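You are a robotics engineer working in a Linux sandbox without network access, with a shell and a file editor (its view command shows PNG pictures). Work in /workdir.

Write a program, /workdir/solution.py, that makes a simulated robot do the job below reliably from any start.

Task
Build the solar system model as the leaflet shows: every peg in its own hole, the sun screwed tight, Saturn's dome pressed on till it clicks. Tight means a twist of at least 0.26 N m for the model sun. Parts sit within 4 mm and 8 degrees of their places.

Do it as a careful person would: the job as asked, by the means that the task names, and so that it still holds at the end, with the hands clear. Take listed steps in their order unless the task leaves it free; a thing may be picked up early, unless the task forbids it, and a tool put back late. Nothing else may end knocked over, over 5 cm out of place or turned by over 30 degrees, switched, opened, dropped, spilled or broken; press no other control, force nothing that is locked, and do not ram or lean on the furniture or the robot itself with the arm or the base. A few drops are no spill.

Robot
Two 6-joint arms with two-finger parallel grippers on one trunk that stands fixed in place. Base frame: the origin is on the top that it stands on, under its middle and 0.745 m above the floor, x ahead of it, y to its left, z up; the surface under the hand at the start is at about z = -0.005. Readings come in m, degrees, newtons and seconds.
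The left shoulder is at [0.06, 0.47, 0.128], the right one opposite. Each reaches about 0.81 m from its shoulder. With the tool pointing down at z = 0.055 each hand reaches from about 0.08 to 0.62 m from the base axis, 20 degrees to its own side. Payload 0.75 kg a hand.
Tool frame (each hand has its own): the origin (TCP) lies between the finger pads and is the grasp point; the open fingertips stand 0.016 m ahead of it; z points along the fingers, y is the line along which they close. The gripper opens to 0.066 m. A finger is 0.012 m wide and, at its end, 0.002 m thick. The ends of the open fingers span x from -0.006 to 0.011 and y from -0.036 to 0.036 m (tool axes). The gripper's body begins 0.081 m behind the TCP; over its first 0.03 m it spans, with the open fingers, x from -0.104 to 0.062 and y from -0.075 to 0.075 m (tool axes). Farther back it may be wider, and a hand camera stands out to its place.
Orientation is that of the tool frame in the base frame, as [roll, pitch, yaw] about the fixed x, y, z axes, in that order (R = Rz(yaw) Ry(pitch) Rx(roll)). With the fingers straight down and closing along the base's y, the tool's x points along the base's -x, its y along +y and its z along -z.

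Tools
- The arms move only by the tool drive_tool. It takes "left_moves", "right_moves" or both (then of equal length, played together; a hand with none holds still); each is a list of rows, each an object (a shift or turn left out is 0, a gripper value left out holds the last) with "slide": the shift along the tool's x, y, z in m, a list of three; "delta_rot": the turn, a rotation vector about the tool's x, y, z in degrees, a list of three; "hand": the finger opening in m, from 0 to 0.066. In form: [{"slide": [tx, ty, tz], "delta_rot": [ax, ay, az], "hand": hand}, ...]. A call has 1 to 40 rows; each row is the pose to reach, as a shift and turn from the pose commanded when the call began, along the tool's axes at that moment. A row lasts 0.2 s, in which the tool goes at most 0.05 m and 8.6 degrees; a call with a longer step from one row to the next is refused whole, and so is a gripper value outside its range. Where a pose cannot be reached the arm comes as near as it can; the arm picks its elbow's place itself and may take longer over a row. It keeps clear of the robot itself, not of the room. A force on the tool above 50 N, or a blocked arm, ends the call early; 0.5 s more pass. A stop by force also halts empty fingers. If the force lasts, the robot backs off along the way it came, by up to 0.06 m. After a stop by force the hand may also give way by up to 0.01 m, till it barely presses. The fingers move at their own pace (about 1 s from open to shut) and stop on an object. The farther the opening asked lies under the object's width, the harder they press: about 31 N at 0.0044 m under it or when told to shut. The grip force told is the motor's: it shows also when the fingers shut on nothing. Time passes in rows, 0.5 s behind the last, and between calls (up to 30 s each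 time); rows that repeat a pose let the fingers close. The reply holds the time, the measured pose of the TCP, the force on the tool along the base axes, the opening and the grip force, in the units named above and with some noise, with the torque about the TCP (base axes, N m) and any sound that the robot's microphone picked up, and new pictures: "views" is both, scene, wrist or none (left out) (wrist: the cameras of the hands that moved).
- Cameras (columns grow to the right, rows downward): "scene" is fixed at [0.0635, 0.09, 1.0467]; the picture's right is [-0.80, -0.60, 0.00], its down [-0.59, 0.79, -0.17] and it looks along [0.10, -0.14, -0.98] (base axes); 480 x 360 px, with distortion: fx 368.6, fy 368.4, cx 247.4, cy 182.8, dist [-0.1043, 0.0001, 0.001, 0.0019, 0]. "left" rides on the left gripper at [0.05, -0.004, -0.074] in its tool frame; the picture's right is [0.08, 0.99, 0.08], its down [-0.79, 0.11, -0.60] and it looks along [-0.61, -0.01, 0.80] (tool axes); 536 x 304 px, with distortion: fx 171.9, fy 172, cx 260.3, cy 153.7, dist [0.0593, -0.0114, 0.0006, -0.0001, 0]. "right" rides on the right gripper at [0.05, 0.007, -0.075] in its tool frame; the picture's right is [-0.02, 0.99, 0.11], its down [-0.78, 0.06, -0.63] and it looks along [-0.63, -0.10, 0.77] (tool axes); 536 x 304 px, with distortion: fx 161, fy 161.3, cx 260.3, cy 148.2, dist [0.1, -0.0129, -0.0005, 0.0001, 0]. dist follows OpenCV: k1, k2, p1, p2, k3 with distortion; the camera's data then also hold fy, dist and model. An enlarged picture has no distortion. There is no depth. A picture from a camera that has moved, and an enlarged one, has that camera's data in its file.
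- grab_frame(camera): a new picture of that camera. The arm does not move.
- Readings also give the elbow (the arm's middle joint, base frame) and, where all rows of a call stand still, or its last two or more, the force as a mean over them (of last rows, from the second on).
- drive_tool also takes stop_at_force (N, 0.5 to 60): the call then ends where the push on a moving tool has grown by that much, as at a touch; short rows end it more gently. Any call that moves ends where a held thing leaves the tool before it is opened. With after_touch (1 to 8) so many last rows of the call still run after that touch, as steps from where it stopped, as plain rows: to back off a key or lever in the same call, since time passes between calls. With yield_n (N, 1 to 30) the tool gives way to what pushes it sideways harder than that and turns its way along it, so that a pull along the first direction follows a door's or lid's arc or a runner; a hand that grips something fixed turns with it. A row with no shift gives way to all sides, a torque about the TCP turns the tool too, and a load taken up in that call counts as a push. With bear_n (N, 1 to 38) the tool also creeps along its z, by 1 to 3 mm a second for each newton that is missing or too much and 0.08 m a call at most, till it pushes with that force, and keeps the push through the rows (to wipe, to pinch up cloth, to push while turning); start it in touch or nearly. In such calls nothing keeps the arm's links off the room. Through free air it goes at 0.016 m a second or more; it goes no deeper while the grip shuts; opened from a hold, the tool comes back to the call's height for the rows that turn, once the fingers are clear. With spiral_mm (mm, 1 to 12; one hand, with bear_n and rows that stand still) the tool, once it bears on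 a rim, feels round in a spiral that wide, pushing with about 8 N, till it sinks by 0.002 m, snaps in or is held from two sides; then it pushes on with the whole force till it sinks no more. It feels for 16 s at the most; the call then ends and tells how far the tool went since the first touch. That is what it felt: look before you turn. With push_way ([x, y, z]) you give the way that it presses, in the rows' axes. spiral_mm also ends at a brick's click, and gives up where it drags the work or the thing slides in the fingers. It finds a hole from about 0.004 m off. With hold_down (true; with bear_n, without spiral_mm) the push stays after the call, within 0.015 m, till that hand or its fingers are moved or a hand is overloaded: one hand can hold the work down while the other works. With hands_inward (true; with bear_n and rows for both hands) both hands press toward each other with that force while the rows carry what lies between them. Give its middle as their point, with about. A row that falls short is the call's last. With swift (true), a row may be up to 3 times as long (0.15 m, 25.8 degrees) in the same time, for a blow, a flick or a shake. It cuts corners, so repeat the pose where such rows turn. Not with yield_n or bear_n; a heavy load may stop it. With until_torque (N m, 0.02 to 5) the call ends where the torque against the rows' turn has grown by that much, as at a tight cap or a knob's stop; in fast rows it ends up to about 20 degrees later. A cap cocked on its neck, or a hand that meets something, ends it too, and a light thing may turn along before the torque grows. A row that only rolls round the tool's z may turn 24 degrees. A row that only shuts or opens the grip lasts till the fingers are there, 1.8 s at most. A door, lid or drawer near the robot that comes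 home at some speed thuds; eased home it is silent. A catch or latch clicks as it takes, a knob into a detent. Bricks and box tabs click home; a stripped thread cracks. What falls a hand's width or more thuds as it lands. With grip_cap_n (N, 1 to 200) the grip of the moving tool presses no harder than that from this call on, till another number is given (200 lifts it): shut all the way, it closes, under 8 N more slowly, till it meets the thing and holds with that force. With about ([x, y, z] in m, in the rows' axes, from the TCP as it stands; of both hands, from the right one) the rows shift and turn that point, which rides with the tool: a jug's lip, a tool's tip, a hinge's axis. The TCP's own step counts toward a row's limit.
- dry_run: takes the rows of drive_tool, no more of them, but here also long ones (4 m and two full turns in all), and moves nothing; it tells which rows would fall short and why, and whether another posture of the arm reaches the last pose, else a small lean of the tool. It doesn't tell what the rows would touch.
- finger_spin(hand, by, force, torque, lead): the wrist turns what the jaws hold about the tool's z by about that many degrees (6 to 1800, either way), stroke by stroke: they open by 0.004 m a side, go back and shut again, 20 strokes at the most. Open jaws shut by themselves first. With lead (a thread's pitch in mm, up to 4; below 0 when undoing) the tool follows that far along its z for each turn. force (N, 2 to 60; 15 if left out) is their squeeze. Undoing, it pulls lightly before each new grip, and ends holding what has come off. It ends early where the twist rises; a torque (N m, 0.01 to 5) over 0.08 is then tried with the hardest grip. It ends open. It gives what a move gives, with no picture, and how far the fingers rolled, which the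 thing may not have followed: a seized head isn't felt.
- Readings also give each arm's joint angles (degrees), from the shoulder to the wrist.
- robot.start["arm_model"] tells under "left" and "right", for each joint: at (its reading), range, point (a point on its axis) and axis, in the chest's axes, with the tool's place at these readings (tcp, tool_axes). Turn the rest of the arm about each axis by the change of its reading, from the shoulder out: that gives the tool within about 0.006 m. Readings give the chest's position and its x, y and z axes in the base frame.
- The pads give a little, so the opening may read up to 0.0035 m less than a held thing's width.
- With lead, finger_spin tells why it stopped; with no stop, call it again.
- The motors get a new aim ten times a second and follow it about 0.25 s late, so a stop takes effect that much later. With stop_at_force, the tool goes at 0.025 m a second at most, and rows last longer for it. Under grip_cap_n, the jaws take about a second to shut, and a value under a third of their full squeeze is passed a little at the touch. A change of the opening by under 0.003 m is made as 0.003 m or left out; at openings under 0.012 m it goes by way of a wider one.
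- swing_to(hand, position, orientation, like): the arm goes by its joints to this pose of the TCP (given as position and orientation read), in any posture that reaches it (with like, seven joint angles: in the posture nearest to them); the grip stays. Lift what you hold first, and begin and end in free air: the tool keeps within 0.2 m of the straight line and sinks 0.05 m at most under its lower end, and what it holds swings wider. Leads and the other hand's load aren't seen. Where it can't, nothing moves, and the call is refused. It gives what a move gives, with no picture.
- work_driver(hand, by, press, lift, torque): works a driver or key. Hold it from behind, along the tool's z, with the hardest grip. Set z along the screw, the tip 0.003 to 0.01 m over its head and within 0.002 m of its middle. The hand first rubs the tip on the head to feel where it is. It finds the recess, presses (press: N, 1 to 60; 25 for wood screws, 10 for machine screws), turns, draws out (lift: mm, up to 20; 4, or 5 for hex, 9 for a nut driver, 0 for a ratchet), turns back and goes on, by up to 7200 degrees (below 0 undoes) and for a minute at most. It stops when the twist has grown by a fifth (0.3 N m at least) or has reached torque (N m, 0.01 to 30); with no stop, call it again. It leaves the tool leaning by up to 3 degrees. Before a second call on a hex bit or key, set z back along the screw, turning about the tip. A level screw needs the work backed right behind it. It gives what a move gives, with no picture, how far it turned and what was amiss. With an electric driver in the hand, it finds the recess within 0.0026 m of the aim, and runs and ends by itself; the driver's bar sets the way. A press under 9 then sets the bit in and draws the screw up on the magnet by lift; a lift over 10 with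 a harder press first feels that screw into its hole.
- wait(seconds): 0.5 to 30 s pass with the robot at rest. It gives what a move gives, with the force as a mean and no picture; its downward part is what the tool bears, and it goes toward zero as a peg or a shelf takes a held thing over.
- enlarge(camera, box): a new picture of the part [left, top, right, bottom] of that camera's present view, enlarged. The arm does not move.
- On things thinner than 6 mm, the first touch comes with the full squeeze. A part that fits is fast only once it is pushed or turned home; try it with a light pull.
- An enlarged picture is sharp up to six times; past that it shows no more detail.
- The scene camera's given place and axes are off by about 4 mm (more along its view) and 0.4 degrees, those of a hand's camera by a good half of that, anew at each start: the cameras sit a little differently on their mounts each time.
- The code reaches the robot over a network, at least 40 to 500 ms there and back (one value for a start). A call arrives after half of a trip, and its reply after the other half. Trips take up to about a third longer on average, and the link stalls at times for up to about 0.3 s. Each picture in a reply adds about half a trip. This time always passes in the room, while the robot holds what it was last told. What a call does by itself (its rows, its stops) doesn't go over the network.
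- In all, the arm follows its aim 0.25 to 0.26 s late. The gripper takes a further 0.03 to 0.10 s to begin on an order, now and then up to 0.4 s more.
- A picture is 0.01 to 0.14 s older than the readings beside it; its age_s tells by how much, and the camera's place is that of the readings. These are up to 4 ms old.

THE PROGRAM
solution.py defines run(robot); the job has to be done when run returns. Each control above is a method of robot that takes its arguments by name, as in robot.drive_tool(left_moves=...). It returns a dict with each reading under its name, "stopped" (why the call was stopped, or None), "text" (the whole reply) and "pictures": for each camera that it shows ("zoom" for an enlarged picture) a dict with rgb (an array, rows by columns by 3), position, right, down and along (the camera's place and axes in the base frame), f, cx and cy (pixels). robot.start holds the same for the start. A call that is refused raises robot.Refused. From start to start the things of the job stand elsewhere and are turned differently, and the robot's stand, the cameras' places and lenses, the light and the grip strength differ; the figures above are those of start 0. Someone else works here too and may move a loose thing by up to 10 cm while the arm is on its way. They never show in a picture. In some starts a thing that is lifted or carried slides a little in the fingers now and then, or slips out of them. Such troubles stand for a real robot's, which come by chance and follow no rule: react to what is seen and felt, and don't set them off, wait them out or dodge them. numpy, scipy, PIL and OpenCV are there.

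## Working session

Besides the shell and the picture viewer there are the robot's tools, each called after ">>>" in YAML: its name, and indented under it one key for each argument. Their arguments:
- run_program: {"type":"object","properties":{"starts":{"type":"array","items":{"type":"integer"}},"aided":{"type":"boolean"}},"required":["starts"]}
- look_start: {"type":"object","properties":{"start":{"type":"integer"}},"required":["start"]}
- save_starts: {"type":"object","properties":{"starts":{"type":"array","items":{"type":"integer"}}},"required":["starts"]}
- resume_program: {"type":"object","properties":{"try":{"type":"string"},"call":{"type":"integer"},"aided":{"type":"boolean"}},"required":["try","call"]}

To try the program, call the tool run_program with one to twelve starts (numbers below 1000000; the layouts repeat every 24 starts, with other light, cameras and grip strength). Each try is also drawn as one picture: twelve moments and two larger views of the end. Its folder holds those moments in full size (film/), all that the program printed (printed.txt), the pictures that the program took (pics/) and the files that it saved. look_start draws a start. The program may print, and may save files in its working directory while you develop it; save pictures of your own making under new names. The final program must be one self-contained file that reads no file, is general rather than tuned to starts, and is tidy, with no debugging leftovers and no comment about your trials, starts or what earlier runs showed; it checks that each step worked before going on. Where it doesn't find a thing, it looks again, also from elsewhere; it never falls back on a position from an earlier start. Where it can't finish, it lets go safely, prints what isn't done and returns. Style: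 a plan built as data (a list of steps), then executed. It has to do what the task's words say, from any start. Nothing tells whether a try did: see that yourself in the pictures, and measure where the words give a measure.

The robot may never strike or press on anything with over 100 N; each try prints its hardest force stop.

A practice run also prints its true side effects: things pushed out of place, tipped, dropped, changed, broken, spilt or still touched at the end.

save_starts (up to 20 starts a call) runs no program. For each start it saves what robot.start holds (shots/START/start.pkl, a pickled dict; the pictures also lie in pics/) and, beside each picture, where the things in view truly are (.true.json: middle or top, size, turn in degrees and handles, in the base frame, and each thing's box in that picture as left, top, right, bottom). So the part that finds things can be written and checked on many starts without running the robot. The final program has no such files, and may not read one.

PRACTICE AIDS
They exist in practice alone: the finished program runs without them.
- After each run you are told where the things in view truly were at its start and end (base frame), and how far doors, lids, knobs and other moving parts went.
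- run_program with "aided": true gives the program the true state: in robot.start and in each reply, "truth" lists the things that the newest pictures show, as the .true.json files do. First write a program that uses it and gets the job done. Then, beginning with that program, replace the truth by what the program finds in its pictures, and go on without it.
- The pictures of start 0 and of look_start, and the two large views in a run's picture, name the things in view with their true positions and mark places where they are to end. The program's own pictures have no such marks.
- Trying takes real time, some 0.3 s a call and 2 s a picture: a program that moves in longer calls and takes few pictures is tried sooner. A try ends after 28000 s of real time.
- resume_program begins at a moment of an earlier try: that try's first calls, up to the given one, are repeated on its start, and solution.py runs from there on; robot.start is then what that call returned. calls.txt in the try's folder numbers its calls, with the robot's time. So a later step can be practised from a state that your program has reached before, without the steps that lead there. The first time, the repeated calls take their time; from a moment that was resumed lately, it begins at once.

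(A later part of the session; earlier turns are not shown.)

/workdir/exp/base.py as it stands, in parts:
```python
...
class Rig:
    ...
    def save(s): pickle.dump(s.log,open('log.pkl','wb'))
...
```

View /tmp/moon048.png

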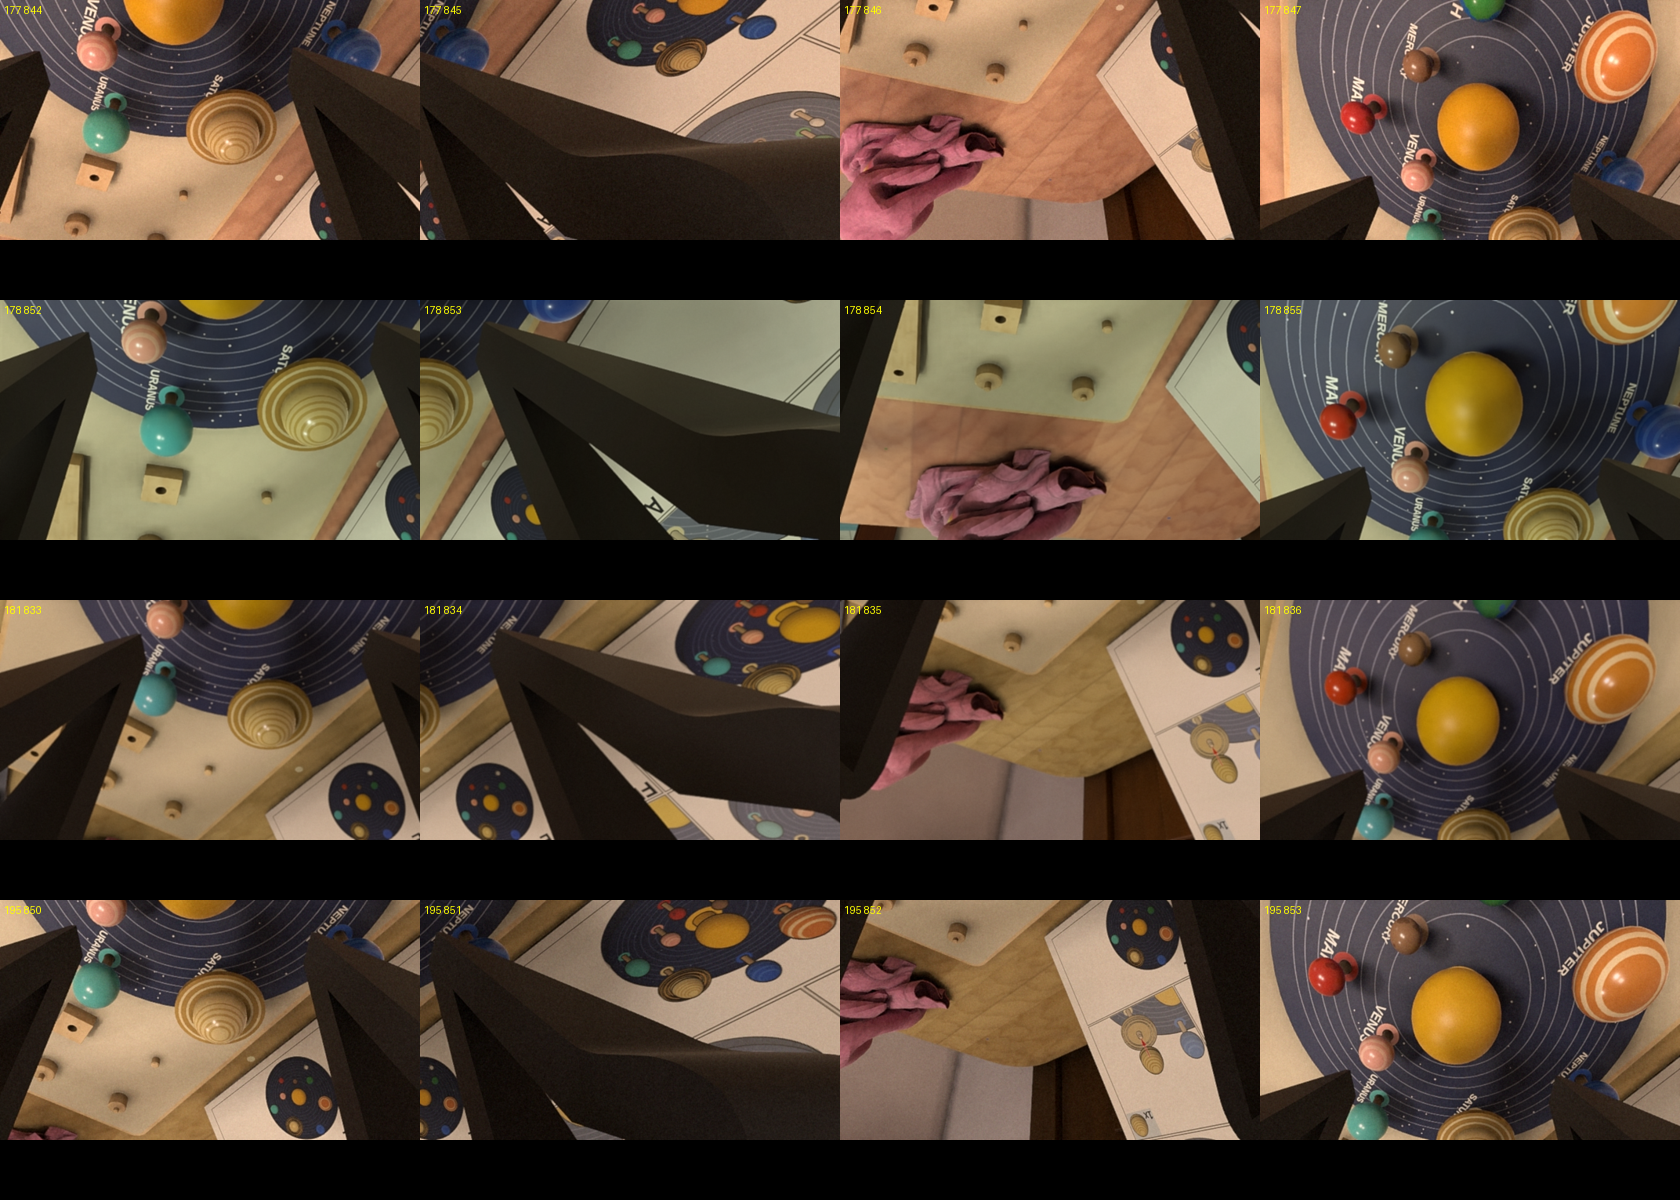

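```bash
cd /workdir && grep -n -E "^(TIGHT|THREAD_END)|TIGHT,|THREAD_END =" solution.py; python3 - <<'EOF'
import glob, numpy as np, cv2
from PIL import Image, ImageDraw
W,H=520,300
sheet=Image.new('RGB',(3*W,4*H))
for r,s in enumerate((177,178,181,195)):
    sc=[]
    for f in sorted(glob.glob(f'runs/048_start{s}/pics/*_zoom.png'))[-45:]:
        a=np.array(Image.open(f).convert('RGB')); h=cv2.cvtColor(a,cv2.COLOR_RGB2HSV)
        m=(h[...,0]>45)&(h[...,0]<72)&(h[...,1]>130)&(h[...,2]>50)
        if m.sum()>60:
            y,x=np.nonzero(m); sc.append((np.hypot(np.median(x)/a.shape[1]-.5,np.median(y)/a.shape[0]-.5),f))
    for c,(_,f) in enumerate(sorted(sc)[:3]):
        im=Image.open(f).convert('RGB'); im.thumbnail((W,H))
        ImageDraw.Draw(im).text((4,4),f'{s} {f[-12:-9]}',fill='yellow')
        sheet.paste(im,(c*W,r*H))
sheet.save('/tmp/moon048b.png')
EOF
```

```text
1212:TIGHT, THREAD_END = .42, .6
```

View /tmp/moon048b.png

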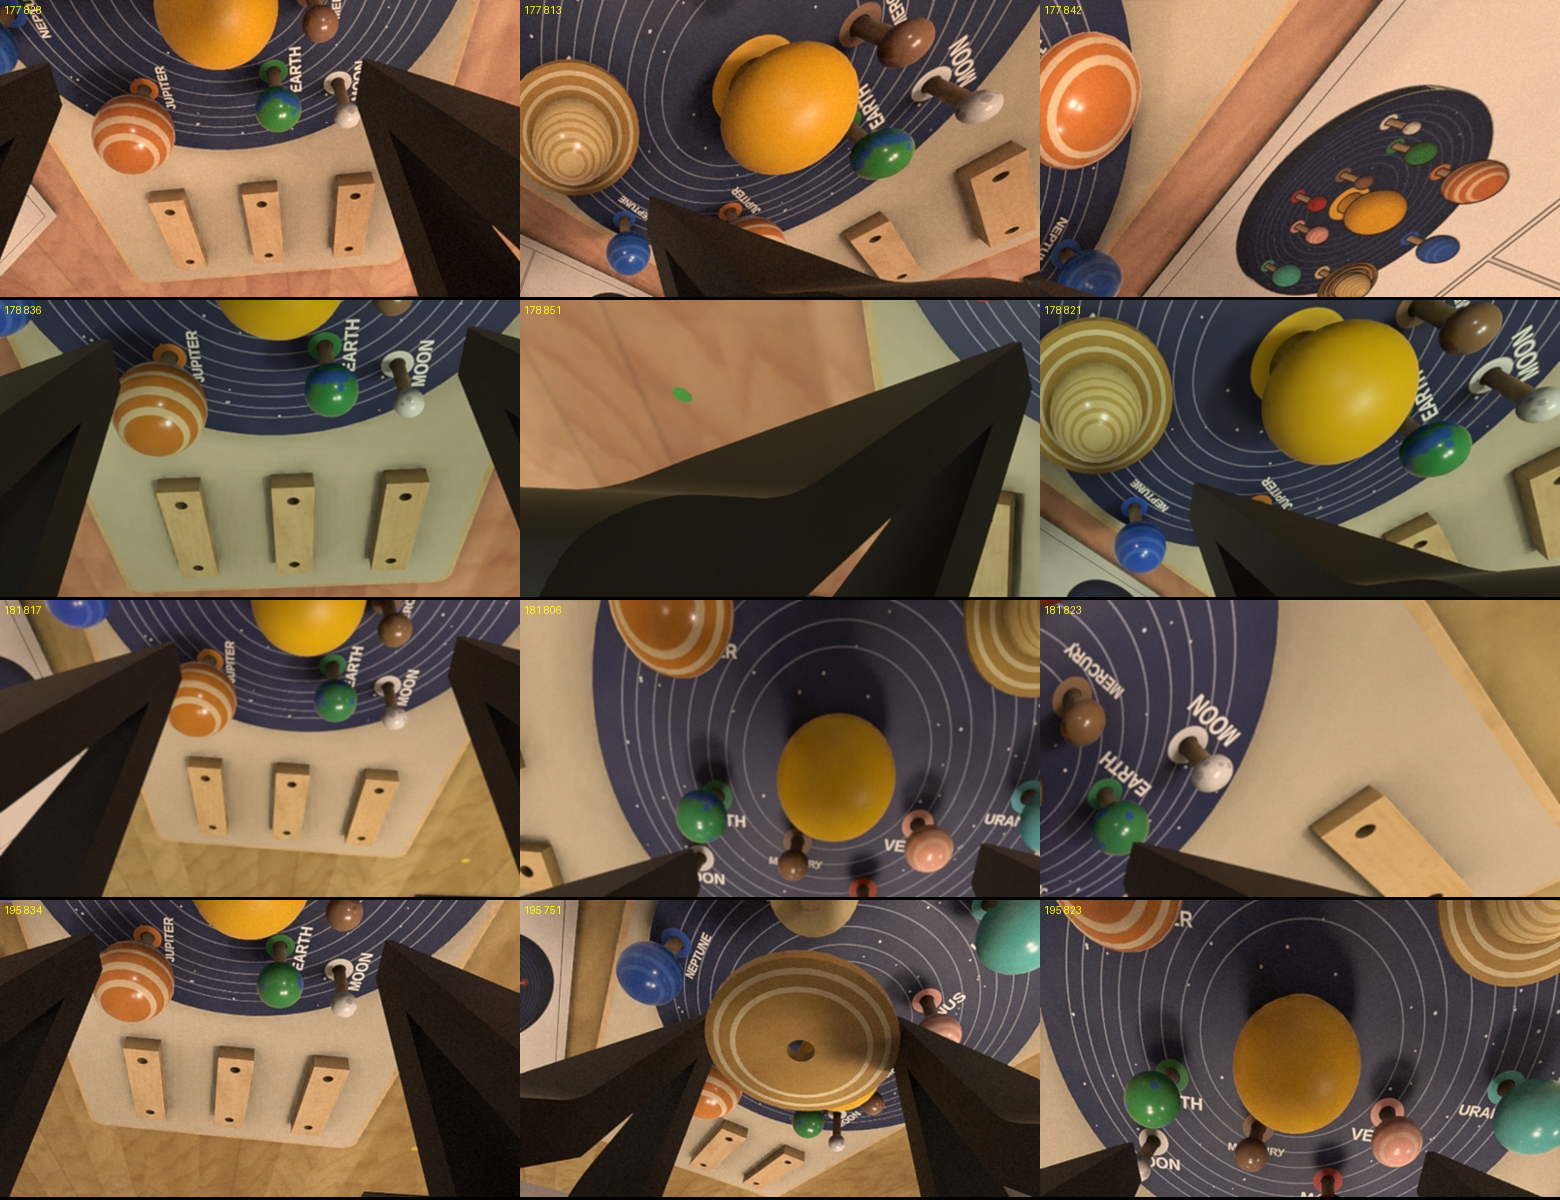

